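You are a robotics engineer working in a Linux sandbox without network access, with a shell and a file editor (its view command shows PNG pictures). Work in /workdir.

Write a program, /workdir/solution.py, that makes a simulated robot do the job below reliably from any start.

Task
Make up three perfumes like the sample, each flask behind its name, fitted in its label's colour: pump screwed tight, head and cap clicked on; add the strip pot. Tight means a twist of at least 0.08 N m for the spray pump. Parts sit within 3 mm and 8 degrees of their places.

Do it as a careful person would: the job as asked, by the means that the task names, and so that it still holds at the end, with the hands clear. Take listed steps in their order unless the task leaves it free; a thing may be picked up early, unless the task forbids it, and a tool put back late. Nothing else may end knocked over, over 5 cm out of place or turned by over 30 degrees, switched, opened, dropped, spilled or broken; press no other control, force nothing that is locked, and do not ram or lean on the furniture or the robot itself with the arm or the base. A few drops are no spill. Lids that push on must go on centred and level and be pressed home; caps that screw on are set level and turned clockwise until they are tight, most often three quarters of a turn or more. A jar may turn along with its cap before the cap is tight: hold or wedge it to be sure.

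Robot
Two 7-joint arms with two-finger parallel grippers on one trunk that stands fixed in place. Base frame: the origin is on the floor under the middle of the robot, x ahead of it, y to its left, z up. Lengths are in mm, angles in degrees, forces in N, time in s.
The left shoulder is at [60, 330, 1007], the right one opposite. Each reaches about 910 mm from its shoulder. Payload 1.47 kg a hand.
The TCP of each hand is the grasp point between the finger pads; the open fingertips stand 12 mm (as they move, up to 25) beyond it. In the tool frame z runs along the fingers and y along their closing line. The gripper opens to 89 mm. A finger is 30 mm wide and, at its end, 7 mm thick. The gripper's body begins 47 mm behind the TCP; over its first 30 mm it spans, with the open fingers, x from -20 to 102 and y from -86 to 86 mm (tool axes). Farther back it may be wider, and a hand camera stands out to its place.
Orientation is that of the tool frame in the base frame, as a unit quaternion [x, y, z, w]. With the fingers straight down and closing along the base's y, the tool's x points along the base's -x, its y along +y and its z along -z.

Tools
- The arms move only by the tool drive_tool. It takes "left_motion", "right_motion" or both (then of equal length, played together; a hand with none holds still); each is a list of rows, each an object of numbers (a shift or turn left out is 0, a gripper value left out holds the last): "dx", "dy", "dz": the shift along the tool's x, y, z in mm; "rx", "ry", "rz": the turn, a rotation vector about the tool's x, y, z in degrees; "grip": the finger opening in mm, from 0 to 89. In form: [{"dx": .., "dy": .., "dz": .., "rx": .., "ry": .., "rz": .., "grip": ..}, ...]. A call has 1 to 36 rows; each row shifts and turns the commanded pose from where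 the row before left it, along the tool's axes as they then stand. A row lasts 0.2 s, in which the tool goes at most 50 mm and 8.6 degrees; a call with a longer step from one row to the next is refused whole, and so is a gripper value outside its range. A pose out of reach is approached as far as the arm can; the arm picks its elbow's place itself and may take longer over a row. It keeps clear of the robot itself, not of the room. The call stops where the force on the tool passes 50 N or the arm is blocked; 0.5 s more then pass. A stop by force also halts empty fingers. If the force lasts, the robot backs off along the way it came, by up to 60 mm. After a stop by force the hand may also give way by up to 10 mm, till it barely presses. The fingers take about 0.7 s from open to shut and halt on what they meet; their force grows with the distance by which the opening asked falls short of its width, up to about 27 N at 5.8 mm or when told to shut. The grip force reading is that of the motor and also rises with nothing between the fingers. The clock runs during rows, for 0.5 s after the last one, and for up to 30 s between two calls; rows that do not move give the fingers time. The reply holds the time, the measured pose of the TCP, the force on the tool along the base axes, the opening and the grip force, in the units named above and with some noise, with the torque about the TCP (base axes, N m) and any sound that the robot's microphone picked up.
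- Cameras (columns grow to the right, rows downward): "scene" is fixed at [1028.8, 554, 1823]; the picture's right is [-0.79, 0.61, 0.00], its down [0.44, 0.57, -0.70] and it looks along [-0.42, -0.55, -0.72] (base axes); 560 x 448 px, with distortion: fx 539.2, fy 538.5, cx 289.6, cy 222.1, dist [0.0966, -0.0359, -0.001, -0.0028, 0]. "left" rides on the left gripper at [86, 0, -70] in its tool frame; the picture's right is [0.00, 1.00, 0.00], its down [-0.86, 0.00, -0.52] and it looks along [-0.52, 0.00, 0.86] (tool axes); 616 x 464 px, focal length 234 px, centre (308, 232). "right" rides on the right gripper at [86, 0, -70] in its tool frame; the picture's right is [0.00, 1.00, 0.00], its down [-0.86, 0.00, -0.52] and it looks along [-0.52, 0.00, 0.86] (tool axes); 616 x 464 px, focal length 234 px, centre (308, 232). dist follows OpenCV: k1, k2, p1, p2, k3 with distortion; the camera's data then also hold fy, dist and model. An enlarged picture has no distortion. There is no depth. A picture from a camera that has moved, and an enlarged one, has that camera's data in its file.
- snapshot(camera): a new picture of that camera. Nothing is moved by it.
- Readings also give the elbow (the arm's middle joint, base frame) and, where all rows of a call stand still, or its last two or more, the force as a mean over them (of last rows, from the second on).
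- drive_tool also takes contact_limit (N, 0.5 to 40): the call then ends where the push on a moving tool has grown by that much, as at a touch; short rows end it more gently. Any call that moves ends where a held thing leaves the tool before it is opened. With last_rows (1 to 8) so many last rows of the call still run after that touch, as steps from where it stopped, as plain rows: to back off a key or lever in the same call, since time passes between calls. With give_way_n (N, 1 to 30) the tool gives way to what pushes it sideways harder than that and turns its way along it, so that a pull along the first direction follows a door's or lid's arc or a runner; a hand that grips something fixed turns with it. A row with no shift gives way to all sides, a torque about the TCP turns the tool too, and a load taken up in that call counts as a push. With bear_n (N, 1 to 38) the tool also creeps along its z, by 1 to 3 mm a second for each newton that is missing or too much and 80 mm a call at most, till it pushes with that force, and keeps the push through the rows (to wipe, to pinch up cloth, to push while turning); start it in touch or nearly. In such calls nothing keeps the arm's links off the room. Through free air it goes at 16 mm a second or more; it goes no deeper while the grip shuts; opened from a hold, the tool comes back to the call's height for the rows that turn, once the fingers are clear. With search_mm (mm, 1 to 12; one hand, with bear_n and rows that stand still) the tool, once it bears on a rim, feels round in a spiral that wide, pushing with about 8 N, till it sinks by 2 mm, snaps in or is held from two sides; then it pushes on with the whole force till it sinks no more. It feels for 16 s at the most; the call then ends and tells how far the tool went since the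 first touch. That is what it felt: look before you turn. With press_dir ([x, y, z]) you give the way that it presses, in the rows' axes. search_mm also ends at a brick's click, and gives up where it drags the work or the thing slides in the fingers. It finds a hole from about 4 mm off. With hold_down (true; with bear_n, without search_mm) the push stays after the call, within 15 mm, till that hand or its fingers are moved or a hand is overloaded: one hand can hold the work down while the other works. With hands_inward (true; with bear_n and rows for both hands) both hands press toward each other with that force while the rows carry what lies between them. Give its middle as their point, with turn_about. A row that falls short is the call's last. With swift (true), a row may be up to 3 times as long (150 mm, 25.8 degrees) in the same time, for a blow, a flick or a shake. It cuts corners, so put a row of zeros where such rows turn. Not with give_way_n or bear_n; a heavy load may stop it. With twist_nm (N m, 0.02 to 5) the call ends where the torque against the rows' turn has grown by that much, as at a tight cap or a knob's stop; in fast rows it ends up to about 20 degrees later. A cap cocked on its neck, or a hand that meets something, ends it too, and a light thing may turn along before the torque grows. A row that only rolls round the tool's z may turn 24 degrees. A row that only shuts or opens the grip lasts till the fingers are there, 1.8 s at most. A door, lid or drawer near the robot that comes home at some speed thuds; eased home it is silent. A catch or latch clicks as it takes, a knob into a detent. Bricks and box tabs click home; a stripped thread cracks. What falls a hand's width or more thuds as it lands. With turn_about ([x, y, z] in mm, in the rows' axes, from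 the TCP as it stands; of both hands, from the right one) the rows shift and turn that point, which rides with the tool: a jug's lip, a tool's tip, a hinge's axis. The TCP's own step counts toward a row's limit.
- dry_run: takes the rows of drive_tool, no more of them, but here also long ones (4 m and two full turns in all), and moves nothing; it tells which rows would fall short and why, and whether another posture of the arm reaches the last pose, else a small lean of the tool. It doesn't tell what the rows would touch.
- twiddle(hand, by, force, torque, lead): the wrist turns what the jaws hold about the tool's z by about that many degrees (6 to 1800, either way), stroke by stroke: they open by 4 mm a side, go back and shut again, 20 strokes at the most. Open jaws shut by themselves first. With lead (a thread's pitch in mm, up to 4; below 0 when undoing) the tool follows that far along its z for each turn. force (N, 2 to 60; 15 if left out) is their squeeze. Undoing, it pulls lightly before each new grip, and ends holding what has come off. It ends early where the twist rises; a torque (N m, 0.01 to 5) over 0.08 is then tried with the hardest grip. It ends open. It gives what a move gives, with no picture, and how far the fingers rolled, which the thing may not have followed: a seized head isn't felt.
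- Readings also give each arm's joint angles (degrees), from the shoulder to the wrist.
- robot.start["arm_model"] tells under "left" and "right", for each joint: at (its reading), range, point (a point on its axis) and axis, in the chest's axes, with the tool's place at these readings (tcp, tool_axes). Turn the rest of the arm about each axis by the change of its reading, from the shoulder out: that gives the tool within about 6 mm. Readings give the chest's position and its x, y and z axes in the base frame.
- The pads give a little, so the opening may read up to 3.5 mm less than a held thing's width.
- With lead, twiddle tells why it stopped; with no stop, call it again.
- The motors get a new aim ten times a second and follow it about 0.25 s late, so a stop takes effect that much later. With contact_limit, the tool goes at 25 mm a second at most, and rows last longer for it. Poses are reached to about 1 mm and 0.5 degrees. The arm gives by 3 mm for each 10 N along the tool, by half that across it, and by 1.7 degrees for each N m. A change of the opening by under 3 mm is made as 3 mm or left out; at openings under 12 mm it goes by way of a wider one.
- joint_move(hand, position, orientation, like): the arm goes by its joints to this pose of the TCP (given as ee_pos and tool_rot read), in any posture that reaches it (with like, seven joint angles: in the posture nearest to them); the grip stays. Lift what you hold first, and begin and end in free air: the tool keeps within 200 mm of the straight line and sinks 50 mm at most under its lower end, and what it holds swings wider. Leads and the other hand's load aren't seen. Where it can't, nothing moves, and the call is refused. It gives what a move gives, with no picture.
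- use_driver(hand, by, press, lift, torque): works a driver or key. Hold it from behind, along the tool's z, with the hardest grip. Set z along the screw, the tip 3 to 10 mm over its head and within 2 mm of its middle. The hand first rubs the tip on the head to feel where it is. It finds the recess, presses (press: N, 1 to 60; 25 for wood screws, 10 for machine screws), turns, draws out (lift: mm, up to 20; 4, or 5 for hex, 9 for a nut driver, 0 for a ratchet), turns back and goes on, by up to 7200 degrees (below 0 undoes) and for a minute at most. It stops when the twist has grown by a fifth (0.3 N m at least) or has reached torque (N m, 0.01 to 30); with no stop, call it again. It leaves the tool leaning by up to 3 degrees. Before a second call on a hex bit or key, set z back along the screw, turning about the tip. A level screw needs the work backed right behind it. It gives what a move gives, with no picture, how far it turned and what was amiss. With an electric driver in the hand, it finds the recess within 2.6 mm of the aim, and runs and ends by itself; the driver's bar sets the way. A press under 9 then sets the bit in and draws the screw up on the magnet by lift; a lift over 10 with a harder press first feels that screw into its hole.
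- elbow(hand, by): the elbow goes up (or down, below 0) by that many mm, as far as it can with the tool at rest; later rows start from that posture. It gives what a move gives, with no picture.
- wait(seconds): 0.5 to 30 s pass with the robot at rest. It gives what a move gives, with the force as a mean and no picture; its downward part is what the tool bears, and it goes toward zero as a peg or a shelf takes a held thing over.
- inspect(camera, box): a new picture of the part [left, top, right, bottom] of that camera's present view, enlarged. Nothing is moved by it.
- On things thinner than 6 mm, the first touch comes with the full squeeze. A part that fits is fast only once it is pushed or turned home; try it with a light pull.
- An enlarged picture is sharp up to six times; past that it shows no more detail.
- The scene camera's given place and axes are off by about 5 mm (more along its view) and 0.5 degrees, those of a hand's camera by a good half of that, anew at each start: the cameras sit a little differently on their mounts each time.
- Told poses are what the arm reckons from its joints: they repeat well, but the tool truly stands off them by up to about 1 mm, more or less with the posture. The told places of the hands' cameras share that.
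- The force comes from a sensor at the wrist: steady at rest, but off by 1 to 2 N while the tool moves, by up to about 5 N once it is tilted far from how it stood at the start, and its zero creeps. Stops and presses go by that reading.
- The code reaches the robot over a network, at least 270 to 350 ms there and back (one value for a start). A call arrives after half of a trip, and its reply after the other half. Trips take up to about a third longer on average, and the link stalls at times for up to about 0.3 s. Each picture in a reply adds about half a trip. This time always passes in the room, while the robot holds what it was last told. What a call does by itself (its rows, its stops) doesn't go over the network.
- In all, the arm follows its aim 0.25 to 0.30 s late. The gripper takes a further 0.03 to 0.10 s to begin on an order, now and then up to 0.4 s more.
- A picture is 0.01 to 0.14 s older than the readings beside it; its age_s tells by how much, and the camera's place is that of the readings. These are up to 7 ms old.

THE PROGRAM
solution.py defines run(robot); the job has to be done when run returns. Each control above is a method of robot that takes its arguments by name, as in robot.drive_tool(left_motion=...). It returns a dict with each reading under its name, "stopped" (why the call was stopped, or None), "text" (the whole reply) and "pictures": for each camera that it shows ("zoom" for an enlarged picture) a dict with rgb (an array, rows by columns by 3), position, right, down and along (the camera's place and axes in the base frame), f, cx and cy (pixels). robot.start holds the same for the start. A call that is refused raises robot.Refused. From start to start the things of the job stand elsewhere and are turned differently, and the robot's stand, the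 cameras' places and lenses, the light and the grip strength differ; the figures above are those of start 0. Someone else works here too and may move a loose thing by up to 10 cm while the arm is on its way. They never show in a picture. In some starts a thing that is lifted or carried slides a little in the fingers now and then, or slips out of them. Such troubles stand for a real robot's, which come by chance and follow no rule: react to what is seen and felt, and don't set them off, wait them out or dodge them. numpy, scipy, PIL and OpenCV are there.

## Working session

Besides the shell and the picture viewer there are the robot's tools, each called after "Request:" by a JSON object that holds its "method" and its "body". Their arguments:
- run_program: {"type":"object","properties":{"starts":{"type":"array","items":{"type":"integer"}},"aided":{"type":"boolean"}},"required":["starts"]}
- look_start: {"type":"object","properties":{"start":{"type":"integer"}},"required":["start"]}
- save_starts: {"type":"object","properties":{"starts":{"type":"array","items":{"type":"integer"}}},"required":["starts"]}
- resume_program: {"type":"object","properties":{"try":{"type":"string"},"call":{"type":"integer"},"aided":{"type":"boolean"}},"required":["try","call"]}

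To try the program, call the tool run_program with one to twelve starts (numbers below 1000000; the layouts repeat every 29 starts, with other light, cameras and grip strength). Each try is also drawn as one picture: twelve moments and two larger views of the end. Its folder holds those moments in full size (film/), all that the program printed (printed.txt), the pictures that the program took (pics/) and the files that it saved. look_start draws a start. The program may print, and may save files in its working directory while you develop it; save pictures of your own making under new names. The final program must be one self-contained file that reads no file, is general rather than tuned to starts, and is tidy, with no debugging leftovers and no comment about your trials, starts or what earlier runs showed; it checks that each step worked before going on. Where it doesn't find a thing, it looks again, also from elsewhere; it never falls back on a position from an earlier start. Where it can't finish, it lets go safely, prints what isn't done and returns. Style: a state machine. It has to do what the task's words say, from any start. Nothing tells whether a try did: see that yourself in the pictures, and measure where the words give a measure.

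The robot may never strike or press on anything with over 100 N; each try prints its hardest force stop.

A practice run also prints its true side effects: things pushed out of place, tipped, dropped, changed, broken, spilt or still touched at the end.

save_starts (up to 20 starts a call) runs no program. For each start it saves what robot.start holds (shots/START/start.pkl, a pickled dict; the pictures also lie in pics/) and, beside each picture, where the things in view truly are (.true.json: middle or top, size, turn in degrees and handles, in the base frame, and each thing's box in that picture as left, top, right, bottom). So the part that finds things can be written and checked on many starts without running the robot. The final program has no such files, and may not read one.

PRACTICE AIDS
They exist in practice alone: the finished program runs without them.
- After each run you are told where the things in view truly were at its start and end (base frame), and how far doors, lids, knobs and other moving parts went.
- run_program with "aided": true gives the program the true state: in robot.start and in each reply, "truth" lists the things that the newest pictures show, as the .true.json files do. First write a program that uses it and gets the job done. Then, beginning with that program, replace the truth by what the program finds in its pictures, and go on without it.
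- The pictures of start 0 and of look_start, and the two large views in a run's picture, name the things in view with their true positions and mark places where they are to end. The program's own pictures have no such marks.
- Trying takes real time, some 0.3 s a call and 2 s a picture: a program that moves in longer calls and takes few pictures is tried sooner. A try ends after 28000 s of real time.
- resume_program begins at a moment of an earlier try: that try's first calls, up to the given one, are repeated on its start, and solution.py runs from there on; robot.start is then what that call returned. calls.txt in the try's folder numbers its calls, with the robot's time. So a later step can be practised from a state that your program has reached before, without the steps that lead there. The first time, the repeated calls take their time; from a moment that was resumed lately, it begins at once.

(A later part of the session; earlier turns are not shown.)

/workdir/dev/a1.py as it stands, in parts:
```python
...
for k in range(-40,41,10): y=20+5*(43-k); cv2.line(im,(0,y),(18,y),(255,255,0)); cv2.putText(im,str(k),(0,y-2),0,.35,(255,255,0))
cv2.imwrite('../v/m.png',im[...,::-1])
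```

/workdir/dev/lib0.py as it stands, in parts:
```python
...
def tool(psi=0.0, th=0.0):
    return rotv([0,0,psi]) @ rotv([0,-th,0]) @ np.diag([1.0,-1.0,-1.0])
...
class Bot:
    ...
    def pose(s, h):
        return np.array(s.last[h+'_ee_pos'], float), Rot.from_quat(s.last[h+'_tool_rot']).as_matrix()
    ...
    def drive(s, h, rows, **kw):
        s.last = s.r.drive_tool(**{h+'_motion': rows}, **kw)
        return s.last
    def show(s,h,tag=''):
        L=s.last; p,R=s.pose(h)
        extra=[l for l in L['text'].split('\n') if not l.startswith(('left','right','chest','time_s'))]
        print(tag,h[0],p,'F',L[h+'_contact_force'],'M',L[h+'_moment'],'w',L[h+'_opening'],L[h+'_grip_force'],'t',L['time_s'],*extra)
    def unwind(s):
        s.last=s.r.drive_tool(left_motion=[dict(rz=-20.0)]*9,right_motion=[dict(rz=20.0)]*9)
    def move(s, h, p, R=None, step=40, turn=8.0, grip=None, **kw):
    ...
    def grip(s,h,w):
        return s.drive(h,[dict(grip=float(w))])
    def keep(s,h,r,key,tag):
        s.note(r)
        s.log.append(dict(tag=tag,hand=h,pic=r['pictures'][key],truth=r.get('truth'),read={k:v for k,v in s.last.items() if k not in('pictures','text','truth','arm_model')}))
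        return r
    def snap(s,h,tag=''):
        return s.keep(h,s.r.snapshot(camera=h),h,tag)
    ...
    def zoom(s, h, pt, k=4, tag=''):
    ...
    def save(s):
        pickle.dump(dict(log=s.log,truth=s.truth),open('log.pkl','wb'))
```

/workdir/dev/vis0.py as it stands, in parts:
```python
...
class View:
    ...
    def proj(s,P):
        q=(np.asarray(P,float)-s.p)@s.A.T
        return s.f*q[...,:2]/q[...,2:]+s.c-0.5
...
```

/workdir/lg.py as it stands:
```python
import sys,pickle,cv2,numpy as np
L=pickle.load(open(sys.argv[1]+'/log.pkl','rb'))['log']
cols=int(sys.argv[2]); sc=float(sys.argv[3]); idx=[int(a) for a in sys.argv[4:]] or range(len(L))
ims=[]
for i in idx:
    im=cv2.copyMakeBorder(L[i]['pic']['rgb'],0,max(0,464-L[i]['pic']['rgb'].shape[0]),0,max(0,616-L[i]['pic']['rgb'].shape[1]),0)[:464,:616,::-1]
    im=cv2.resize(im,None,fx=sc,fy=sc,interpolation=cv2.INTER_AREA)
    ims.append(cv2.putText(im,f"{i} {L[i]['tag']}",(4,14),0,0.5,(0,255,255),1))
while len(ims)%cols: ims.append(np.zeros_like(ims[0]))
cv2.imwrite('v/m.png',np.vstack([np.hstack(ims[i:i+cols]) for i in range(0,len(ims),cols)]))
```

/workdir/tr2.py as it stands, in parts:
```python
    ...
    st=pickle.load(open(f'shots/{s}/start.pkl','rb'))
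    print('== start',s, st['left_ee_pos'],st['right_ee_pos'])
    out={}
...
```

```bash
cd /workdir/dev; cat >> lib0.py <<'E'
def tell(b,h,*names):
    b.snap(h,'chk')
    print('   truth',[(t['name'],t['centre'],t['yaw'],t['tilt'],t['foot_top_z']) for t in b.log[-1]['truth'] if any(n in t['name'] for n in names) and t['centre'][2]>812 and 'sample' not in t['name']])
E
cat > e5.py <<'E'
def run(robot):
    b = Bot(robot)
    P=np.array([604.6,42.])
    h='right'
    r=robot.dry_run(right_motion=[dict(dz=-50),dict(dx=100),dict(dx=200),dict(rz=100)]); print(r['text'],list(r))
    r=robot.dry_run(right_motion=[dict(dz=-50),dict(dx=100)]); print(r['text'],list(r))
    b.move(h,[537.5,-305,794.6],tool(0,0),step=10); b.grip(h,0); b.show(h,'grip'); b.zoom(h,[538,-305,774],6,'head')
    b.move(h,[537.5,-305,900]); b.zoom(h,[538,-305,880],6,'head')
    b.move(h,[*P,900],tool(0,0)); b.move(h,[*P,884],tool(0,0)); b.show(h,'over'); b.zoom(h,[*P,856],6,'head')
    b.drive(h,[dict(dz=1.0)]*20,contact_limit=3); b.show(h,'touch'); b.zoom(h,[*P,850],6,'head'); tell(b,h,'head','pump')
    for F in (6,12,20):
        b.drive(h,[dict(dz=0.0)]*8,bear_n=F); b.show(h,'bear'); tell(b,h,'head','pump')
    b.zoom(h,[*P,850],6,'head')
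    b.save()
E
cat lib0.py e5.py > ../solution.py
```

```text
(no output)
```

Request:
{"method": "resume_program", "body": {"try": "runs/007_start6", "call": 49, "aided": true}}

```text
start 6: the program ran to its end; ended at 179 s after 20 calls; force stops 0; side effects: pf pump gold is still touched; picture: runs/008_start6/film.png
truly, at the start (base frame, mm): iris flask middle [615.0, 140.0, 799.0], turned -75.0 degrees; cedar flask middle [685.0, 140.0, 799.0], turned -110.0 degrees; rose flask middle [545.0, 140.0, 799.0], turned -82.0 degrees; strip pot middle [516.0, -346.0, 809.0], turned 78.0 degrees; spray pump middle [684.0, -240.0, 805.0], turned -90.0 degrees; spray head middle [538.0, -305.0, 774.0], turned -90.0 degrees; flask cap middle [685.0, 218.0, 786.0], turned -90.0 degrees; spray pump middle [535.0, -266.0, 779.0], turned 84.0 degrees; spray head middle [588.0, -305.0, 774.0], turned -90.0 degrees; flask cap middle [615.0, 218.0, 786.0], turned -90.0 degrees; spray pump middle [631.0, -265.0, 779.0], turned 140.0 degrees; spray head middle [638.0, -305.0, 774.0], turned -90.0 degrees; flask cap middle [545.0, 218.0, 786.0], turned -90.0 degrees; perfume stand middle [593.0, -50.0, 779.0], turned -90.0 degrees; craft board middle [615.0, -50.0, 787.0], turned -90.0 degrees; sample spray middle [702.0, -18.0, 818.0], turned -90.0 degrees
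truly, at the end (base frame, mm): iris flask middle [606.0, 43.0, 808.0], turned -90.0 degrees; cedar flask middle [686.0, 140.0, 799.0], turned -110.0 degrees; rose flask middle [546.0, 140.0, 799.0], turned -82.0 degrees; strip pot middle [516.0, -346.0, 809.0], turned 78.0 degrees; spray pump middle [606.0, 43.0, 819.0], turned -85.0 degrees; spray head middle [535.0, -307.0, 774.0], turned -90.0 degrees; flask cap middle [686.0, 218.0, 786.0], turned -90.0 degrees; spray pump middle [533.0, -266.0, 779.0], turned -108.0 degrees; spray head middle [588.0, -305.0, 774.0], turned -90.0 degrees; flask cap middle [616.0, 218.0, 786.0], turned -90.0 degrees; spray pump middle [631.0, -265.0, 779.0], turned 79.0 degrees; spray head middle [638.0, -305.0, 774.0], turned -90.0 degrees; flask cap middle [546.0, 218.0, 786.0], turned -90.0 degrees; sample spray middle [703.0, -18.0, 818.0], turned -90.0 degrees; perfume stand middle [593.0, -50.0, 779.0], turned -90.0 degrees; craft board middle [615.0, -50.0, 787.0], turned -90.0 degrees
right hand would fall short: row 3, 4 (row 3: the arm is stretched; short by 63.0 mm and 0.0 degrees; no clear posture reaches the last pose from here; it does with the tool turned by [-5.0, -30.0, 0.0] degrees about the base axes) ['stopped', 'text', 'right hand would fall short', 'truth', 'pictures']
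every row is in reach ['stopped', 'text', 'every row is in reach', 'truth', 'pictures']
move right [ 537.5 -305.   794.6] err [ 4.  -0.1  9.7] [-0.5 -0.2  0.3] F [-0.4, -1.1, 14.4] None [3.8, 16.6, -0.7, 125.4, -0.3, 37.9, 3.0]
grip r [ 541.8 -304.1  804.5] F [-0.4, 0.0, 15.0] M [-0.19, 0.14, 0.01] w 0.0 22.0 t 159.0
move right [ 537.5 -305.   900. ] err [ -2.6  -1.4 -32.6] [ 0.3  0.7 -0. ] F [-0.1, -0.2, -0.4] stopped in row 3 (right hand): the held thing left the tool; the commanded pose is now the measured one [3.3, 8.6, -0.5, 123.9, 0.3, 47.7, 2.3]
over r [604.7  42.8 885. ] F [-0.2, -0.2, 0.2] M [0.02, -0.02, 0.0] w 0.0 20.7 t 164.9
touch r [604.7  42.6 876.9] F [-0.4, -0.1, 0.8] M [-0.01, -0.03, 0.01] w 0.0 22.5 t 168.7 stopped in row 12 (right hand): the force on the tool changed by as much as was asked; the commanded pose now lies on the row's line, as far along as the tool got
   truth [('spray pump', [605.0, 42.0, 819.0], -83.0, 0, [785.0, 852.0])]
bear r [605.2  43.  876.6] F [-1.5, -0.4, 6.0] M [-0.01, -0.03, 0.0] w 0.0 21.9 t 172.0
   truth [('spray pump', [605.0, 42.0, 819.0], -84.0, 1, [785.0, 852.0])]
bear r [605.6  43.3 876.4] F [-2.2, -1.9, 11.9] M [-0.03, 0.03, -0.01] w 0.0 21.9 t 174.9
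   truth [('spray pump', [605.0, 43.0, 819.0], -84.0, 1, [785.0, 852.0])]
bear r [607.5  43.6 876.7] F [-3.6, -3.2, 19.5] M [-0.05, 0.06, -0.01] w 0.0 22.3 t 177.8
   truth [('spray pump', [606.0, 43.0, 819.0], -85.0, 2, [785.0, 853.0])]
```

```bash
cd /workdir/dev
python3 -c "
import json
for s in (4,10): print(json.load(open(f'../shots/{s}/pics/000_scene.json')))"
cat > e6.py <<'E'
def run(robot):
    b = Bot(robot)
    b.unwind(); h='right'
    c=robot.start['pictures']['scene']; 
    p=np.array([520,-300,c['position'][2]-150.]); d=c['position']-p; psi=math.degrees(math.atan2(d[1],d[0])); print(psi,p)
    def shot(tag,pt,k):
        v=np.array([c['right'],c['down'],c['along']])@(pt-c['position']); u=c['cx']+c['f']*v[0]/v[2]; w=c['cy']+c['f']*v[1]/v[2]
        a=280/k; e=224/k; u=min(max(u,a),560-a); w=min(max(w,e),448-e)
        b.keep(h,robot.inspect(camera='scene',box=[int(u-a),int(w-e),int(u+a),int(w+e)]),'zoom',tag)
    p[2]=960
    b.move(h,p,tool(psi,0))
    for w in (89,40,14):
        b.grip(h,w); shot('front',p+[0,0,45],3)
    shot('front',p+[0,0,110],1.5)
    b.move(h,p,tool(psi+90,0)); shot('side',p+[0,0,45],3); shot('side',p+[0,0,110],1.5)
    b.save()
E
cat lib0.py e6.py > ../solution.py
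```

```text
{'position': [303.2, -822.6, 1193.3], 'right': [0.9266, -0.3761, 0.0], 'down': [-0.1336, -0.3291, -0.9348], 'along': [0.3515, 0.8662, -0.3552], 'f': 592.4, 'cx': 289.6, 'cy': 222.1, 'fy': 591.6, 'dist': [0.0966, -0.0359, -0.001, -0.0028, 0], 'model': 'radial', 'age_s': 0.081}
{'position': [163.1, -834.2, 1097.5], 'right': [0.8906, -0.4548, 0.0], 'down': [-0.103, -0.2018, -0.974], 'along': [0.443, 0.8674, -0.2266], 'f': 595.2, 'cx': 289.6, 'cy': 222.1, 'fy': 594.4, 'dist': [0.0966, -0.0359, -0.001, -0.0028, 0], 'model': 'radial', 'age_s': 0.038}
```

Request:
{"method": "run_program", "body": {"starts": [10], "aided": true}}

```text
start 10: the program ran to its end; ended at 17 s after 12 calls; force stops 0; side effects: none; picture: runs/009_start10/film.png
truly, at the start (base frame, mm): iris flask middle [618.0, 210.0, 799.0], turned -8.0 degrees; cedar flask middle [686.0, 190.0, 799.0], turned -110.0 degrees; rose flask middle [546.0, 190.0, 799.0], turned -82.0 degrees; strip pot middle [609.0, -370.0, 775.0], turned 178.0 degrees; spray pump middle [683.0, -190.0, 805.0], turned -90.0 degrees; spray head middle [537.0, -255.0, 774.0], turned -90.0 degrees; flask cap middle [682.0, 252.0, 782.0], turned -116.0 degrees; spray pump middle [547.0, -190.0, 805.0], turned -90.0 degrees; spray head middle [587.0, -255.0, 774.0], turned -90.0 degrees; flask cap middle [616.0, 268.0, 786.0], turned -90.0 degrees; spray pump middle [615.0, -190.0, 805.0], turned -90.0 degrees; spray head middle [651.0, -241.0, 774.0], turned -72.0 degrees; flask cap middle [546.0, 268.0, 786.0], turned -90.0 degrees; perfume stand middle [593.0, 0.0, 779.0], turned -90.0 degrees; craft board middle [615.0, 0.0, 787.0], turned -90.0 degrees; sample spray middle [703.0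, 32.0, 818.0], turned -90.0 degrees
truly, at the end (base frame, mm): iris flask middle [618.0, 210.0, 799.0], turned -8.0 degrees; cedar flask middle [686.0, 190.0, 799.0], turned -110.0 degrees; rose flask middle [546.0, 190.0, 799.0], turned -82.0 degrees; strip pot middle [609.0, -370.0, 775.0], turned 178.0 degrees; spray pump middle [683.0, -190.0, 805.0], turned -90.0 degrees; spray head middle [537.0, -255.0, 774.0], turned -90.0 degrees; flask cap middle [682.0, 252.0, 782.0], turned -116.0 degrees; spray pump middle [547.0, -190.0, 805.0], turned -90.0 degrees; spray head middle [587.0, -255.0, 774.0], turned -90.0 degrees; flask cap middle [616.0, 268.0, 786.0], turned -90.0 degrees; spray pump middle [615.0, -190.0, 805.0], turned -90.0 degrees; spray head middle [651.0, -241.0, 774.0], turned -72.0 degrees; flask cap middle [546.0, 268.0, 786.0], turned -90.0 degrees; mask spatula middle [790.0, -329.0, 763.0], turned -90.0 degrees; craft board middle [615.0, 0.0, 787.0], turned -90.0 degrees; right bench drawer middle [677.0, -392.0, 653.0], slid to 0.0 (shut 0.0, open 280.0)
truly, parts that move: right bench drawer slides from 0 (shut) to 280 (open) mm: 0 at the start, 0 to 0 on the way, 0 at the end
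-123.74695763544842 [ 520.  -300.   947.5]
```

```bash
cd /workdir/dev; cat > a3.py <<'E'
from vis0 import *
L=pickle.load(open('../runs/009_start10/log.pkl','rb'))['log']
ims=[]
for i in (0,2,5):
    e=L[i]; v=View(e['pic']); p=np.array(e['read']['right_ee_pos']); R=Rot.from_quat(e['read']['right_tool_rot']).as_matrix()
    top=-330 if i==5 else -130; res=0.9 if i==5 else 0.4; half=130 if i==5 else 100
    Z,U=np.meshgrid(np.arange(top,top+ 450*res,res),np.arange(-half,half,res),indexing='ij')
    ax=R[:,1] if e['tag']=='front' else R[:,0]
    uv=v.proj(p+Z[...,None]*R[:,2]+U[...,None]*ax).astype(np.float32)
    im=cv2.remap(v.rgb,uv[...,0],uv[...,1],cv2.INTER_CUBIC); im=(255*(im/255.)**0.6).astype(np.uint8)
    st=40 if i==5 else 20
    for z in range(-320,60,st):
        y=int((z-top)/res); cv2.line(im,(0,y),(999,y),(0,255,0),1); cv2.putText(im,str(z),(0,y-2),0,.4,(255,255,0))
    for u in range(-120,121,st):
        x=int((u+half)/res); cv2.line(im,(x,0),(x,999),(0,255,0),1); cv2.putText(im,str(u),(x+2,445),0,.4,(255,0,0))
    ims.append(im[:450])
cv2.imwrite('../v/m.png',np.hstack(ims)[...,::-1])
E
python3 a3.py
```

```text
(no output)
```

View /workdir/v/m.png

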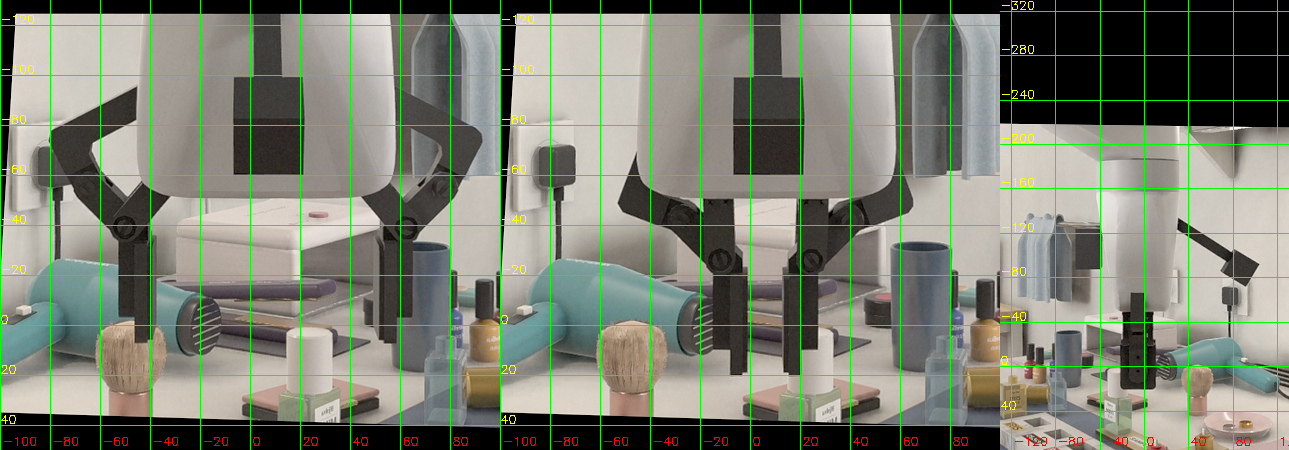

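```bash
cd /workdir/dev
cat > e5.py <<'E'
def run(robot):
    b = Bot(robot)
    P=np.array([604.6,42.])
    h='right'
    b.move(h,[537.5,-305,880])
    b.move(h,[537.5,-305,880],tool(62,0),grip=26)
    b.move(h,[537.5,-305,794.8],step=10); b.grip(h,0); b.show(h,'grip'); b.zoom(h,[538,-305,774],6,'head')
    b.move(h,[537.5,-305,900]); b.zoom(h,[538,-305,880],6,'head')
    b.move(h,[*P,900],tool(0,0)); b.move(h,[*P,884],tool(0,0)); b.show(h,'over'); b.zoom(h,[*P,856],6,'head'); tell(b,h,'head','pump')
    b.drive(h,[dict(dz=1.0)]*20,contact_limit=3); b.show(h,'touch'); b.zoom(h,[*P,850],6,'head'); tell(b,h,'head','pump')
    for F in (6,12,20):
        b.drive(h,[dict(dz=0.0)]*8,bear_n=F); b.show(h,'bear'); tell(b,h,'head','pump')
    b.zoom(h,[*P,850],6,'head')
    b.save()
E
cat lib0.py e5.py > ../solution.py
```

```text
(no output)
```

Request:
{"method": "resume_program", "body": {"try": "runs/007_start6", "call": 49, "aided": true}}

```text
start 6: the program ran to its end; ended at 183 s after 21 calls; force stops 0; side effects: pf head gold is still touched; picture: runs/010_start6/film.png
truly, at the start (base frame, mm): iris flask middle [615.0, 140.0, 799.0], turned -75.0 degrees; cedar flask middle [685.0, 140.0, 799.0], turned -110.0 degrees; rose flask middle [545.0, 140.0, 799.0], turned -82.0 degrees; strip pot middle [516.0, -346.0, 809.0], turned 78.0 degrees; spray pump middle [684.0, -240.0, 805.0], turned -90.0 degrees; spray head middle [538.0, -305.0, 774.0], turned -90.0 degrees; flask cap middle [685.0, 218.0, 786.0], turned -90.0 degrees; spray pump middle [535.0, -266.0, 779.0], turned 84.0 degrees; spray head middle [588.0, -305.0, 774.0], turned -90.0 degrees; flask cap middle [615.0, 218.0, 786.0], turned -90.0 degrees; spray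 pump middle [631.0, -265.0, 779.0], turned 140.0 degrees; spray head middle [638.0, -305.0, 774.0], turned -90.0 degrees; flask cap middle [545.0, 218.0, 786.0], turned -90.0 degrees; perfume stand middle [593.0, -50.0, 779.0], turned -90.0 degrees; craft board middle [615.0, -50.0, 787.0], turned -90.0 degrees; sample spray middle [702.0, -18.0, 818.0], turned -90.0 degrees
truly, at the end (base frame, mm): iris flask middle [606.0, 43.0, 808.0], turned -90.0 degrees; cedar flask middle [686.0, 140.0, 799.0], turned -110.0 degrees; rose flask middle [546.0, 140.0, 799.0], turned -82.0 degrees; strip pot middle [516.0, -346.0, 809.0], turned 78.0 degrees; spray pump middle [607.0, 43.0, 819.0], turned -85.0 degrees; spray head middle [608.0, 43.0, 852.0], turned -153.0 degrees; flask cap middle [686.0, 218.0, 786.0], turned -90.0 degrees; spray pump middle [536.0, -265.0, 779.0], turned 63.0 degrees; spray head middle [588.0, -305.0, 774.0], turned -90.0 degrees; flask cap middle [616.0, 218.0, 786.0], turned -90.0 degrees; spray pump middle [631.0, -265.0, 779.0], turned 79.0 degrees; spray head middle [638.0, -305.0, 774.0], turned -90.0 degrees; flask cap middle [546.0, 218.0, 786.0], turned -90.0 degrees; sample spray middle [703.0, -18.0, 818.0], turned -90.0 degrees; perfume stand middle [593.0, -50.0, 779.0], turned -90.0 degrees; craft board middle [615.0, -50.0, 787.0], turned -90.0 degrees
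grip r [ 537.2 -305.2  794.9] F [-0.1, -0.1, 0.0] M [0.01, -0.01, 0.01] w 13.7 28.0 t 163.0
over r [604.3  42.8 885. ] F [-0.2, -0.7, 0.2] M [0.06, -0.05, 0.0] w 13.7 28.5 t 169.9
   truth [('spray pump', [605.0, 42.0, 819.0], -83.0, 0, [785.0, 852.0]), ('spray head', [605.0, 42.0, 863.0], -152.0, 0, [857.0, 869.0])]
touch r [604.5  42.7 878.8] F [0.0, 0.1, 0.6] M [0.03, -0.03, 0.02] w 13.7 27.5 t 173.4 stopped in row 9 (right hand): the force on the tool changed by as much as was asked; the commanded pose now lies on the row's line, as far along as the tool got
   truth [('spray pump', [605.0, 42.0, 819.0], -85.0, 0, [785.0, 852.0]), ('spray head', [605.0, 42.0, 858.0], -152.0, 0, [852.0, 864.0])]
bear r [604.9  42.8 877.7] F [-1.8, -0.7, 5.6] M [0.05, -0.06, 0.01] w 13.7 28.1 t 176.7
   truth [('spray pump', [605.0, 42.0, 819.0], -85.0, 0, [785.0, 852.0]), ('spray head', [605.0, 42.0, 857.0], -152.0, 0, [851.0, 863.0])]
bear r [605.8  43.4 873.2] F [-3.4, -2.8, 12.4] M [-0.01, 0.02, 0.0] w 13.7 27.9 t 179.6 heard: snap
   truth [('spray pump', [606.0, 43.0, 819.0], -85.0, 1, [785.0, 853.0]), ('spray head', [607.0, 43.0, 852.0], -152.0, 0, [846.0, 858.0])]
bear r [607.   43.7 872.8] F [-3.8, -3.7, 19.5] M [-0.01, 0.03, 0.02] w 13.7 28.1 t 182.4
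   truth [('spray pump', [606.0, 43.0, 819.0], -85.0, 2, [785.0, 853.0]), ('spray head', [608.0, 43.0, 852.0], -153.0, 1, [846.0, 859.0])]
```

```bash
cd /workdir/dev; cat > e7.py <<'E'
def run(robot):
    b = Bot(robot)
    P=np.array([604.6,42.])
    h='right'
    b.drive(h,[dict(dz=-1.0)]); b.grip(h,30); b.show(h,'open')
    p,R=b.pose(h); b.move(h,p+[0,0,40]); b.zoom(h,[*P,850],6,'head'); tell(b,h,'head','pump')
    b.move(h,[500,-300,1000])
    h='left'
    b.move(h,[686,218,880],tool(0,0),grip=50); b.zoom(h,[686,218,786],4,'cap')
    b.move(h,[686,218,805],step=20); b.grip(h,0); b.show(h,'grip')
    b.move(h,[686,218,920]); b.move(h,[*P,905],tool(0,0));b.move(h,[*P,900],tool(0,0)); b.show(h,'over'); b.zoom(h,[*P,865],4,'cap')
    b.drive(h,[dict(dz=1.5)]*30,contact_limit=3); b.show(h,'touch'); b.zoom(h,[*P,850],4,'cap'); tell(b,h,'cap')
    for F in (6,12,20,28):
        b.drive(h,[dict(dz=0.0)]*8,bear_n=F); b.show(h,'bear'); tell(b,h,'cap')
    b.drive(h,[dict(dz=-1.0)]); b.grip(h,45); b.show(h,'open')
    p,R=b.pose(h); b.move(h,p+[0,0,60]); b.zoom(h,[*P,850],4,'cap');tell(b,h,'cap','head','pump')
    b.save()
E
cat lib0.py e7.py > ../solution.py; cat ../runs/010_start6/calls.txt | tail -22
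```

```text
49 155.4 s drive_tool
50 156.6 s drive_tool
51 159.0 s drive_tool
52 161.7 s drive_tool
53 163.0 s drive_tool
54 163.3 s inspect
55 164.9 s drive_tool
56 165.3 s inspect
57 168.9 s drive_tool
58 169.9 s drive_tool
59 170.2 s inspect
60 170.7 s snapshot
61 173.4 s drive_tool
62 173.7 s inspect
63 174.1 s snapshot
64 176.7 s drive_tool
65 177.0 s snapshot
66 179.6 s drive_tool
67 179.9 s snapshot
68 182.4 s drive_tool
69 182.7 s snapshot
70 183.2 s inspect
```

Request:
{"method": "resume_program", "body": {"try": "runs/010_start6", "call": 68, "aided": true}}

```text
start 6: the program ran to its end; ended at 227 s after 30 calls; force stops 0; side effects: none; picture: runs/011_start6/film.png
truly, at the start (base frame, mm): iris flask middle [615.0, 140.0, 799.0], turned -75.0 degrees; cedar flask middle [685.0, 140.0, 799.0], turned -110.0 degrees; rose flask middle [545.0, 140.0, 799.0], turned -82.0 degrees; strip pot middle [516.0, -346.0, 809.0], turned 78.0 degrees; spray pump middle [684.0, -240.0, 805.0], turned -90.0 degrees; spray head middle [538.0, -305.0, 774.0], turned -90.0 degrees; flask cap middle [685.0, 218.0, 786.0], turned -90.0 degrees; spray pump middle [535.0, -266.0, 779.0], turned 84.0 degrees; spray head middle [588.0, -305.0, 774.0], turned -90.0 degrees; flask cap middle [615.0, 218.0, 786.0], turned -90.0 degrees; spray pump middle [631.0, -265.0, 779.0], turned 140.0 degrees; spray head middle [638.0, -305.0, 774.0], turned -90.0 degrees; flask cap middle [545.0, 218.0, 786.0], turned -90.0 degrees; perfume stand middle [593.0, -50.0, 779.0], turned -90.0 degrees; craft board middle [615.0, -50.0, 787.0], turned -90.0 degrees; sample spray middle [702.0, -18.0, 818.0], turned -90.0 degrees
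truly, at the end (base frame, mm): iris flask middle [607.0, 45.0, 810.0], turned -90.0 degrees; cedar flask middle [686.0, 140.0, 799.0], turned -110.0 degrees; rose flask middle [546.0, 140.0, 799.0], turned -82.0 degrees; strip pot middle [516.0, -346.0, 809.0], turned 78.0 degrees; spray pump middle [608.0, 47.0, 822.0], turned -85.0 degrees; spray head middle [610.0, 51.0, 855.0], turned -154.0 degrees; flask cap middle [627.0, 164.0, 786.0], turned -87.0 degrees; spray pump middle [536.0, -265.0, 779.0], turned 63.0 degrees; spray head middle [588.0, -305.0, 774.0], turned -90.0 degrees; flask cap middle [616.0, 218.0, 786.0], turned -90.0 degrees; spray pump middle [631.0, -265.0, 779.0], turned 79.0 degrees; spray head middle [638.0, -305.0, 774.0], turned -90.0 degrees; flask cap middle [546.0, 218.0, 786.0], turned -90.0 degrees; sample spray middle [703.0, -18.0, 818.0], turned -90.0 degrees; perfume stand middle [593.0, -50.0, 779.0], turned -90.0 degrees; craft board middle [615.0, -50.0, 787.0], turned -90.0 degrees
truly, parts that move: palette lid turns from 0 (shut) to 115 (open) degrees: -0 at the start, -0 to -0 on the way, -0 at the end
open r [606.2  44.8 872.2] F [-0.2, 0.3, 0.2] M [-0.03, -0.02, 0.0] w 30.4 0.1 t 185.9
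move right [606.2  44.8 912.2] err [ -1.7  -1.9 -14.6] [ 0.1 -0.   0. ] F [0.1, -0.2, 0.2] None [31.1, 42.1, 5.4, 68.2, -4.0, 69.7, 36.5]
   truth [('spray pump', [605.0, 43.0, 819.0], -85.0, 0, [785.0, 852.0]), ('spray head', [605.0, 43.0, 852.0], -153.0, 1, [846.0, 858.0])]
grip l [686.4 219.1 803.8] F [-0.3, 0.7, 0.1] M [-0.11, -0.05, 0.0] w 0.0 23.4 t 198.4
over l [603.9  40.6 899.9] F [-0.2, 0.7, 0.0] M [-0.12, -0.03, 0.0] w 0.0 22.9 t 204.6
touch l [604.7  40.7 882.4] F [0.0, 0.5, 0.8] M [-0.09, 0.01, 0.0] w 0.0 23.2 t 208.9 stopped in row 15 (left hand): the force on the tool changed by as much as was asked; the commanded pose now lies on the row's line, as far along as the tool got
   truth []
bear l [605.4  40.3 882.1] F [-1.0, 1.3, 5.2] M [-0.09, 0.02, 0.0] w 0.0 21.5 t 212.3
   truth []
bear l [606.1  39.9 882.2] F [-2.2, 2.1, 11.6] M [-0.04, 0.09, 0.01] w 0.0 22.0 t 215.1
   truth []
bear l [607.5  39.3 882. ] F [-3.0, 2.6, 19.1] M [0.01, 0.08, 0.0] w 0.0 21.8 t 218.0
   truth []
bear l [609.5  39.1 882.1] F [-4.2, 2.8, 27.9] M [0.03, 0.16, 0.01] w 0.0 22.5 t 221.0
   truth []
open l [609.1  38.9 883.5] F [0.1, 0.5, -0.2] M [-0.07, 0.01, 0.0] w 45.2 0.1 t 224.9
move left [609.1  38.9 943.5] err [ -3.2   1.5 -22.2] [0.8 1.  0. ] F [-0.2, 0.1, 0.3] None [39.3, 32.0, -15.1, 81.7, 8.2, 67.4, 23.3]
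   truth [('spray pump', [608.0, 47.0, 822.0], -85.0, 9, [786.0, 857.0]), ('spray head', [610.0, 51.0, 855.0], -154.0, 7, [848.0, 862.0])]
```

```bash
cd /workdir; python3 -c "
import pickle,numpy as np
for e in pickle.load(open('runs/011_start6/log.pkl','rb'))['log']:
    print(e['tag'],e['hand'],e['read'][e['hand']+'_ee_pos'],e['pic']['position'],[(t['centre'],t['tilt']) for t in e['truth'] if t['name']=='iris flask'],[t['centre'] for t in e['truth'] if t['name']=='flask cap' and t['centre'][0]>620])
a=pickle.load(open('runs/010_start6/log.pkl','rb'))['log'];b=pickle.load(open('runs/011_start6/log.pkl','rb'))['log']
pickle.dump(dict(log=[a[0],a[1],a[2],a[4],a[-1],b[0],b[2],b[-2]]),open('v/log.pkl','wb'))
"; python3 lg.py v 4 0.6
```

```text
head right [604.5, 42.9, 897.6] [689.6  43.5 968. ] [([605.0, 43.0, 807.0], 0)] [[686.0, 218.0, 786.0]]
chk right [604.5, 42.9, 897.6] [689.6  43.5 967.7] [([605.0, 43.0, 807.0], 0)] [[686.0, 218.0, 786.0]]
cap left [685.2, 218.3, 881.0] [771.5 219.5 950.2] [([605.0, 43.0, 807.0], 0)] [[686.0, 218.0, 786.0]]
cap left [603.9, 40.6, 899.9] [690.5  41.8 969.4] [([605.0, 43.0, 807.0], 0)] [[627.0, 164.0, 786.0]]
cap left [604.7, 40.7, 882.4] [690.6  41.8 951.8] [([605.0, 43.0, 807.0], 0)] [[627.0, 164.0, 786.0]]
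chk left [604.7, 40.7, 882.4] [690.6  41.9 951.8] [([605.0, 43.0, 807.0], 0)] [[627.0, 164.0, 786.0]]
chk left [605.4, 40.3, 882.1] [691.5  41.7 952. ] [([606.0, 42.0, 808.0], 1)] [[627.0, 164.0, 786.0]]
chk left [606.1, 39.9, 882.2] [691.9  40.3 952.3] [([606.0, 42.0, 808.0], 1)] [[627.0, 164.0, 786.0]]
chk left [607.5, 39.3, 882.0] [692.8  40.2 952.9] [([606.0, 42.0, 808.0], 3)] [[627.0, 164.0, 786.0]]
chk left [609.5, 39.1, 882.1] [694.4  40.  953.4] [([607.0, 42.0, 808.0], 4)] [[627.0, 164.0, 786.0]]
cap left [605.9, 40.4, 921.3] [691.8  39.9 991.4] [([607.0, 45.0, 810.0], 9)] [[627.0, 164.0, 786.0]]
chk left [605.9, 40.4, 921.3] [691.8  40.  991.1] [([607.0, 45.0, 810.0], 9)] [[627.0, 164.0, 786.0]]
```

View /workdir/v/m.png

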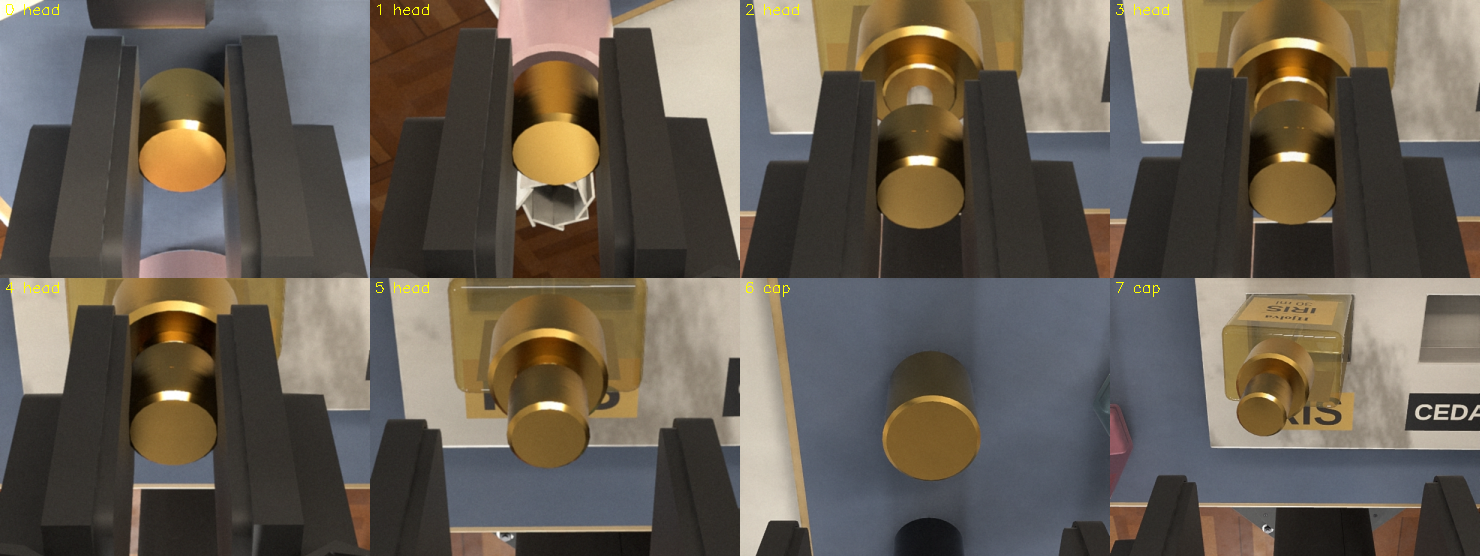

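```bash
cd /workdir/dev
cat > e7.py <<'E'
def run(robot):
    b = Bot(robot)
    P=np.array([604.6,42.])
    h='right'
    b.drive(h,[dict(dz=1.0)]*25,contact_limit=20); b.show(h,'press'); tell(b,h,'head')
    b.last=robot.wait(seconds=0.5); b.show(h,'wait')
    b.drive(h,[dict(dz=-0.5)]*4,contact_limit=3); b.show(h,'pull'); tell(b,h,'head')
    b.grip(h,30); b.show(h,'open')
    p,R=b.pose(h); b.move(h,p+[0,0,40]);  tell(b,h,'head','pump')
    b.move(h,[500,-300,1000])
    h='left'
    for k in range(2):
        b.snap(h); c=[t['centre'] for t in b.log[-1]['truth'] if t['name']=='flask cap' and np.linalg.norm(np.subtract(t['centre'][:2],[615.5,218]))>3 and np.linalg.norm(np.subtract(t['centre'][:2],[545.5,218]))>3]
        c=c[0] if c else [686,218]; print(c)
        b.move(h,[c[0],c[1],890],tool(0,0),grip=42); b.move(h,[c[0],c[1],811],step=5,contact_limit=3); b.grip(h,0); b.show(h,'grip')
        b.move(h,[c[0],c[1],920])
        if b.last[h+'_opening']>20: break
    b.move(h,[*P,912],tool(0,0));b.move(h,[*P,907],tool(0,0)); b.show(h,'over'); b.zoom(h,[*P,865],4,'cap')
    b.drive(h,[dict(dz=1.5)]*30,contact_limit=3); b.show(h,'touch'); b.zoom(h,[*P,850],4,'cap'); tell(b,h,'cap')
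    for F in (8,15,25):
        b.drive(h,[dict(dz=1.0)]*30,contact_limit=F); b.show(h,'press'); tell(b,h,'cap')
    b.grip(h,45); b.show(h,'open')
    p,R=b.pose(h); b.move(h,p+[0,0,60]); b.zoom(h,[*P,850],4,'cap');tell(b,h,'cap','head','pump')
    b.save()
E
sed -i "s/\*extra)/*[x[:60] for x in extra])/" lib0.py; cat lib0.py e7.py > ../solution.py
```

```text
(no output)
```

Request:
{"method": "resume_program", "body": {"try": "runs/010_start6", "call": 61, "aided": true}}

```text
start 6: the program ran to its end; ended at 241 s after 35 calls; force stops 0; side effects: none; picture: runs/012_start6/film.png
truly, at the start (base frame, mm): iris flask middle [615.0, 140.0, 799.0], turned -75.0 degrees; cedar flask middle [685.0, 140.0, 799.0], turned -110.0 degrees; rose flask middle [545.0, 140.0, 799.0], turned -82.0 degrees; strip pot middle [516.0, -346.0, 809.0], turned 78.0 degrees; spray pump middle [684.0, -240.0, 805.0], turned -90.0 degrees; spray head middle [538.0, -305.0, 774.0], turned -90.0 degrees; flask cap middle [685.0, 218.0, 786.0], turned -90.0 degrees; spray pump middle [535.0, -266.0, 779.0], turned 84.0 degrees; spray head middle [588.0, -305.0, 774.0], turned -90.0 degrees; flask cap middle [615.0, 218.0, 786.0], turned -90.0 degrees; spray pump middle [631.0, -265.0, 779.0], turned 140.0 degrees; spray head middle [638.0, -305.0, 774.0], turned -90.0 degrees; flask cap middle [545.0, 218.0, 786.0], turned -90.0 degrees; perfume stand middle [593.0, -50.0, 779.0], turned -90.0 degrees; craft board middle [615.0, -50.0, 787.0], turned -90.0 degrees; sample spray middle [702.0, -18.0, 818.0], turned -90.0 degrees
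truly, at the end (base frame, mm): iris flask middle [604.0, 41.0, 807.0], turned -90.0 degrees; cedar flask middle [686.0, 140.0, 799.0], turned -110.0 degrees; rose flask middle [546.0, 140.0, 799.0], turned -82.0 degrees; strip pot middle [516.0, -346.0, 809.0], turned 78.0 degrees; flask cap middle [604.0, 41.0, 847.0], turned -100.0 degrees; spray pump middle [536.0, -265.0, 779.0], turned 63.0 degrees; spray head middle [588.0, -305.0, 774.0], turned -90.0 degrees; flask cap middle [616.0, 218.0, 786.0], turned -90.0 degrees; spray pump middle [631.0, -265.0, 779.0], turned 79.0 degrees; spray head middle [638.0, -305.0, 774.0], turned -90.0 degrees; flask cap middle [546.0, 218.0, 786.0], turned -90.0 degrees; sample spray middle [703.0, -18.0, 818.0], turned -90.0 degrees; perfume stand middle [593.0, -50.0, 779.0], turned -90.0 degrees; craft board middle [615.0, -50.0, 787.0], turned -90.0 degrees; palette lid middle [797.0, 140.0, 773.0], turned to -0.0 degrees (shut 0.0, open 115.0); eyeshadow palette middle [798.0, 140.0, 764.0], turned -79.0 degrees
truly, parts that move: palette lid turns from 0 (shut) to 115 (open) degrees: -0 at the start, -0 to -0 on the way, -0 at the end
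press r [605.6  43.  873.1] F [-0.6, -0.9, 1.0] M [0.03, 0.0, 0.01] w 13.7 27.7 t 178.8 heard: snap stopped in row 23 (right hand): the force on the tool change
   truth [('spray head', [606.0, 42.0, 853.0], -152.0, 1, [846.0, 859.0])]
wait r [604.2  42.3 873.2] F [0.0, 0.1, -0.2] M [0.02, 0.03, 0.0] w 13.7 28.4 t 180.7
pull r [603.6  43.4 874.4] F [0.2, -0.3, -0.9] M [0.01, -0.01, 0.0] w 13.7 28.0 t 183.1
   truth [('spray head', [604.0, 43.0, 854.0], -152.0, 1, [848.0, 860.0])]
open r [603.5  43.4 874.3] F [0.0, -0.1, -0.3] M [0.01, 0.0, 0.01] w 30.0 0.1 t 184.8
   truth [('spray pump', [604.0, 42.0, 819.0], -85.0, 0, [785.0, 852.0]), ('spray head', [604.0, 42.0, 852.0], -152.0, 1, [846.0, 859.0])]
[686.0, 218.0, 786.0]
grip l [685.2 216.9 810.1] F [-0.1, 0.5, 0.0] M [-0.08, -0.02, 0.0] w 0.0 15.6 t 200.6
[627.0, 164.0, 786.0]
grip l [626.5 162.7 810.4] F [-0.3, 0.6, 0.1] M [-0.1, -0.04, -0.01] w 28.9 28.1 t 211.9
over l [605.7  42.5 906.5] F [-0.5, 0.7, 0.0] M [-0.1, -0.05, -0.02] w 28.9 27.7 t 216.2
touch l [605.6  42.6 883. ] F [-0.1, 0.7, 0.0] M [-0.08, 0.02, -0.01] w 28.9 27.6 t 221.1 stopped in row 18 (left hand): the force on the tool changed
   truth [('flask cap', [606.0, 42.0, 859.0], -94.0, 1, [841.0, 877.0])]
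press l [606.   42.1 872.7] F [-0.3, 0.5, 2.1] M [-0.05, -0.04, 0.0] w 28.9 28.4 t 226.6 stopped in row 19 (left hand): the force on the tool changed
   truth [('flask cap', [606.0, 42.0, 849.0], -95.0, 4, [829.0, 868.0])]
press l [608.1  42.  871.4] F [0.5, 0.6, 1.9] M [-0.05, -0.06, 0.01] w 28.9 27.5 t 230.7 heard: snap stopped in row 14 (left hand): the force on the tool changed
   truth [('flask cap', [608.0, 42.0, 847.0], -95.0, 4, [828.0, 866.0])]
press l [612.6  41.4 867.3] F [0.3, 0.9, 1.0] M [-0.04, -0.06, 0.01] w 28.3 28.8 t 237.1 stopped in row 25 (left hand): the force on the tool changed
   truth [('flask cap', [612.0, 41.0, 848.0], -100.0, 7, [828.0, 867.0])]
open l [612.5  41.6 866.2] F [0.0, 0.5, -0.1] M [-0.08, 0.01, 0.0] w 44.5 0.1 t 238.8
   truth [('spray pump', [604.0, 41.0, 819.0], -85.0, 0, [785.0, 852.0]), ('spray head', [604.0, 41.0, 852.0], -152.0, 1, [846.0, 858.0]), ('flask cap', [604.0, 41.0, 847.0], -100.0, 0, [829.0, 865.0])]
```

```bash
cd /workdir/dev
cat > e8.py <<'E'
def run(robot):
    b = Bot(robot)
    P=np.array([604.5,42.5])
    h='right'
    for off in (3.5,2.7,2.0,1.4,0.8):
        for k in range(4):
            b.move(h,[P[0]-off,P[1],883],tool(0,0))
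            if np.linalg.norm(b.pose(h)[0][:2]-P+[off,0])<0.45: break
        b.show(h,'over%.1f %d'%(off,k)); tell(b,h,'head','pump')
        b.drive(h,[dict(dz=1.0)]*20,contact_limit=4); b.show(h,'touch');tell(b,h,'head','pump')
        b.drive(h,[dict(dz=1.0)]*25,contact_limit=14); b.show(h,'press'); tell(b,h,'head','pump')
        if 'snap' in b.last['text']: break
        b.drive(h,[dict(dz=-4.0)])
    b.grip(h,30); p,R=b.pose(h); b.move(h,p+[0,0,40]);  tell(b,h,'head','pump')
E
cat lib0.py e8.py > ../solution.py
```

```text
(no output)
```

Request:
{"method": "resume_program", "body": {"try": "runs/010_start6", "call": 58, "aided": true}}

```text
start 6: the program ran to its end; ended at 187 s after 12 calls; force stops 0; side effects: none; picture: runs/013_start6/film.png
truly, at the start (base frame, mm): iris flask middle [615.0, 140.0, 799.0], turned -75.0 degrees; cedar flask middle [685.0, 140.0, 799.0], turned -110.0 degrees; rose flask middle [545.0, 140.0, 799.0], turned -82.0 degrees; strip pot middle [516.0, -346.0, 809.0], turned 78.0 degrees; spray pump middle [684.0, -240.0, 805.0], turned -90.0 degrees; spray head middle [538.0, -305.0, 774.0], turned -90.0 degrees; flask cap middle [685.0, 218.0, 786.0], turned -90.0 degrees; spray pump middle [535.0, -266.0, 779.0], turned 84.0 degrees; spray head middle [588.0, -305.0, 774.0], turned -90.0 degrees; flask cap middle [615.0, 218.0, 786.0], turned -90.0 degrees; spray pump middle [631.0, -265.0, 779.0], turned 140.0 degrees; spray head middle [638.0, -305.0, 774.0], turned -90.0 degrees; flask cap middle [545.0, 218.0, 786.0], turned -90.0 degrees; perfume stand middle [593.0, -50.0, 779.0], turned -90.0 degrees; craft board middle [615.0, -50.0, 787.0], turned -90.0 degrees; sample spray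 middle [702.0, -18.0, 818.0], turned -90.0 degrees
truly, at the end (base frame, mm): iris flask middle [604.0, 42.0, 807.0], turned -90.0 degrees; cedar flask middle [685.0, 140.0, 799.0], turned -110.0 degrees; rose flask middle [545.0, 140.0, 799.0], turned -82.0 degrees; strip pot middle [516.0, -346.0, 809.0], turned 78.0 degrees; spray pump middle [604.0, 42.0, 819.0], turned -85.0 degrees; spray head middle [604.0, 42.0, 852.0], turned -154.0 degrees; flask cap middle [685.0, 218.0, 786.0], turned -90.0 degrees; spray pump middle [536.0, -265.0, 779.0], turned 63.0 degrees; spray head middle [587.0, -305.0, 774.0], turned -90.0 degrees; flask cap middle [615.0, 218.0, 786.0], turned -90.0 degrees; spray pump middle [631.0, -265.0, 779.0], turned 79.0 degrees; spray head middle [637.0, -305.0, 774.0], turned -90.0 degrees; flask cap middle [545.0, 218.0, 786.0], turned -90.0 degrees; sample spray middle [702.0, -18.0, 818.0], turned -90.0 degrees; perfume stand middle [592.0, -50.0, 779.0], turned -90.0 degrees; craft board middle [615.0, -50.0, 787.0], turned -90.0 degrees
over3.5 3 r [601.6  42.2 882.9] F [-0.4, 0.2, 0.0] M [-0.04, -0.05, 0.0] w 13.7 28.0 t 174.8
   truth [('spray pump', [605.0, 42.0, 819.0], -83.0, 0, [785.0, 852.0]), ('spray head', [602.0, 42.0, 862.0], -152.0, 0, [856.0, 868.0])]
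touch r [601.7  42.8 878. ] F [0.1, 0.1, -0.4] M [0.01, -0.02, 0.01] w 13.7 28.0 t 177.9 stopped in row 9 (right hand): the force on the tool changed
   truth [('spray pump', [603.0, 42.0, 819.0], -85.0, 1, [786.0, 853.0]), ('spray head', [602.0, 42.0, 857.0], -153.0, 3, [851.0, 864.0])]
press r [603.   43.1 873.4] F [0.1, -0.7, 0.8] M [-0.04, 0.03, 0.01] w 13.7 27.7 t 183.0 heard: snap stopped in row 19 (right hand): the force on the tool change
   truth [('spray pump', [604.0, 43.0, 819.0], -85.0, 1, [785.0, 853.0]), ('spray head', [604.0, 43.0, 852.0], -154.0, 4, [846.0, 859.0])]
   truth [('spray pump', [604.0, 42.0, 819.0], -85.0, 0, [785.0, 852.0]), ('spray head', [604.0, 42.0, 852.0], -154.0, 3, [846.0, 859.0])]
```

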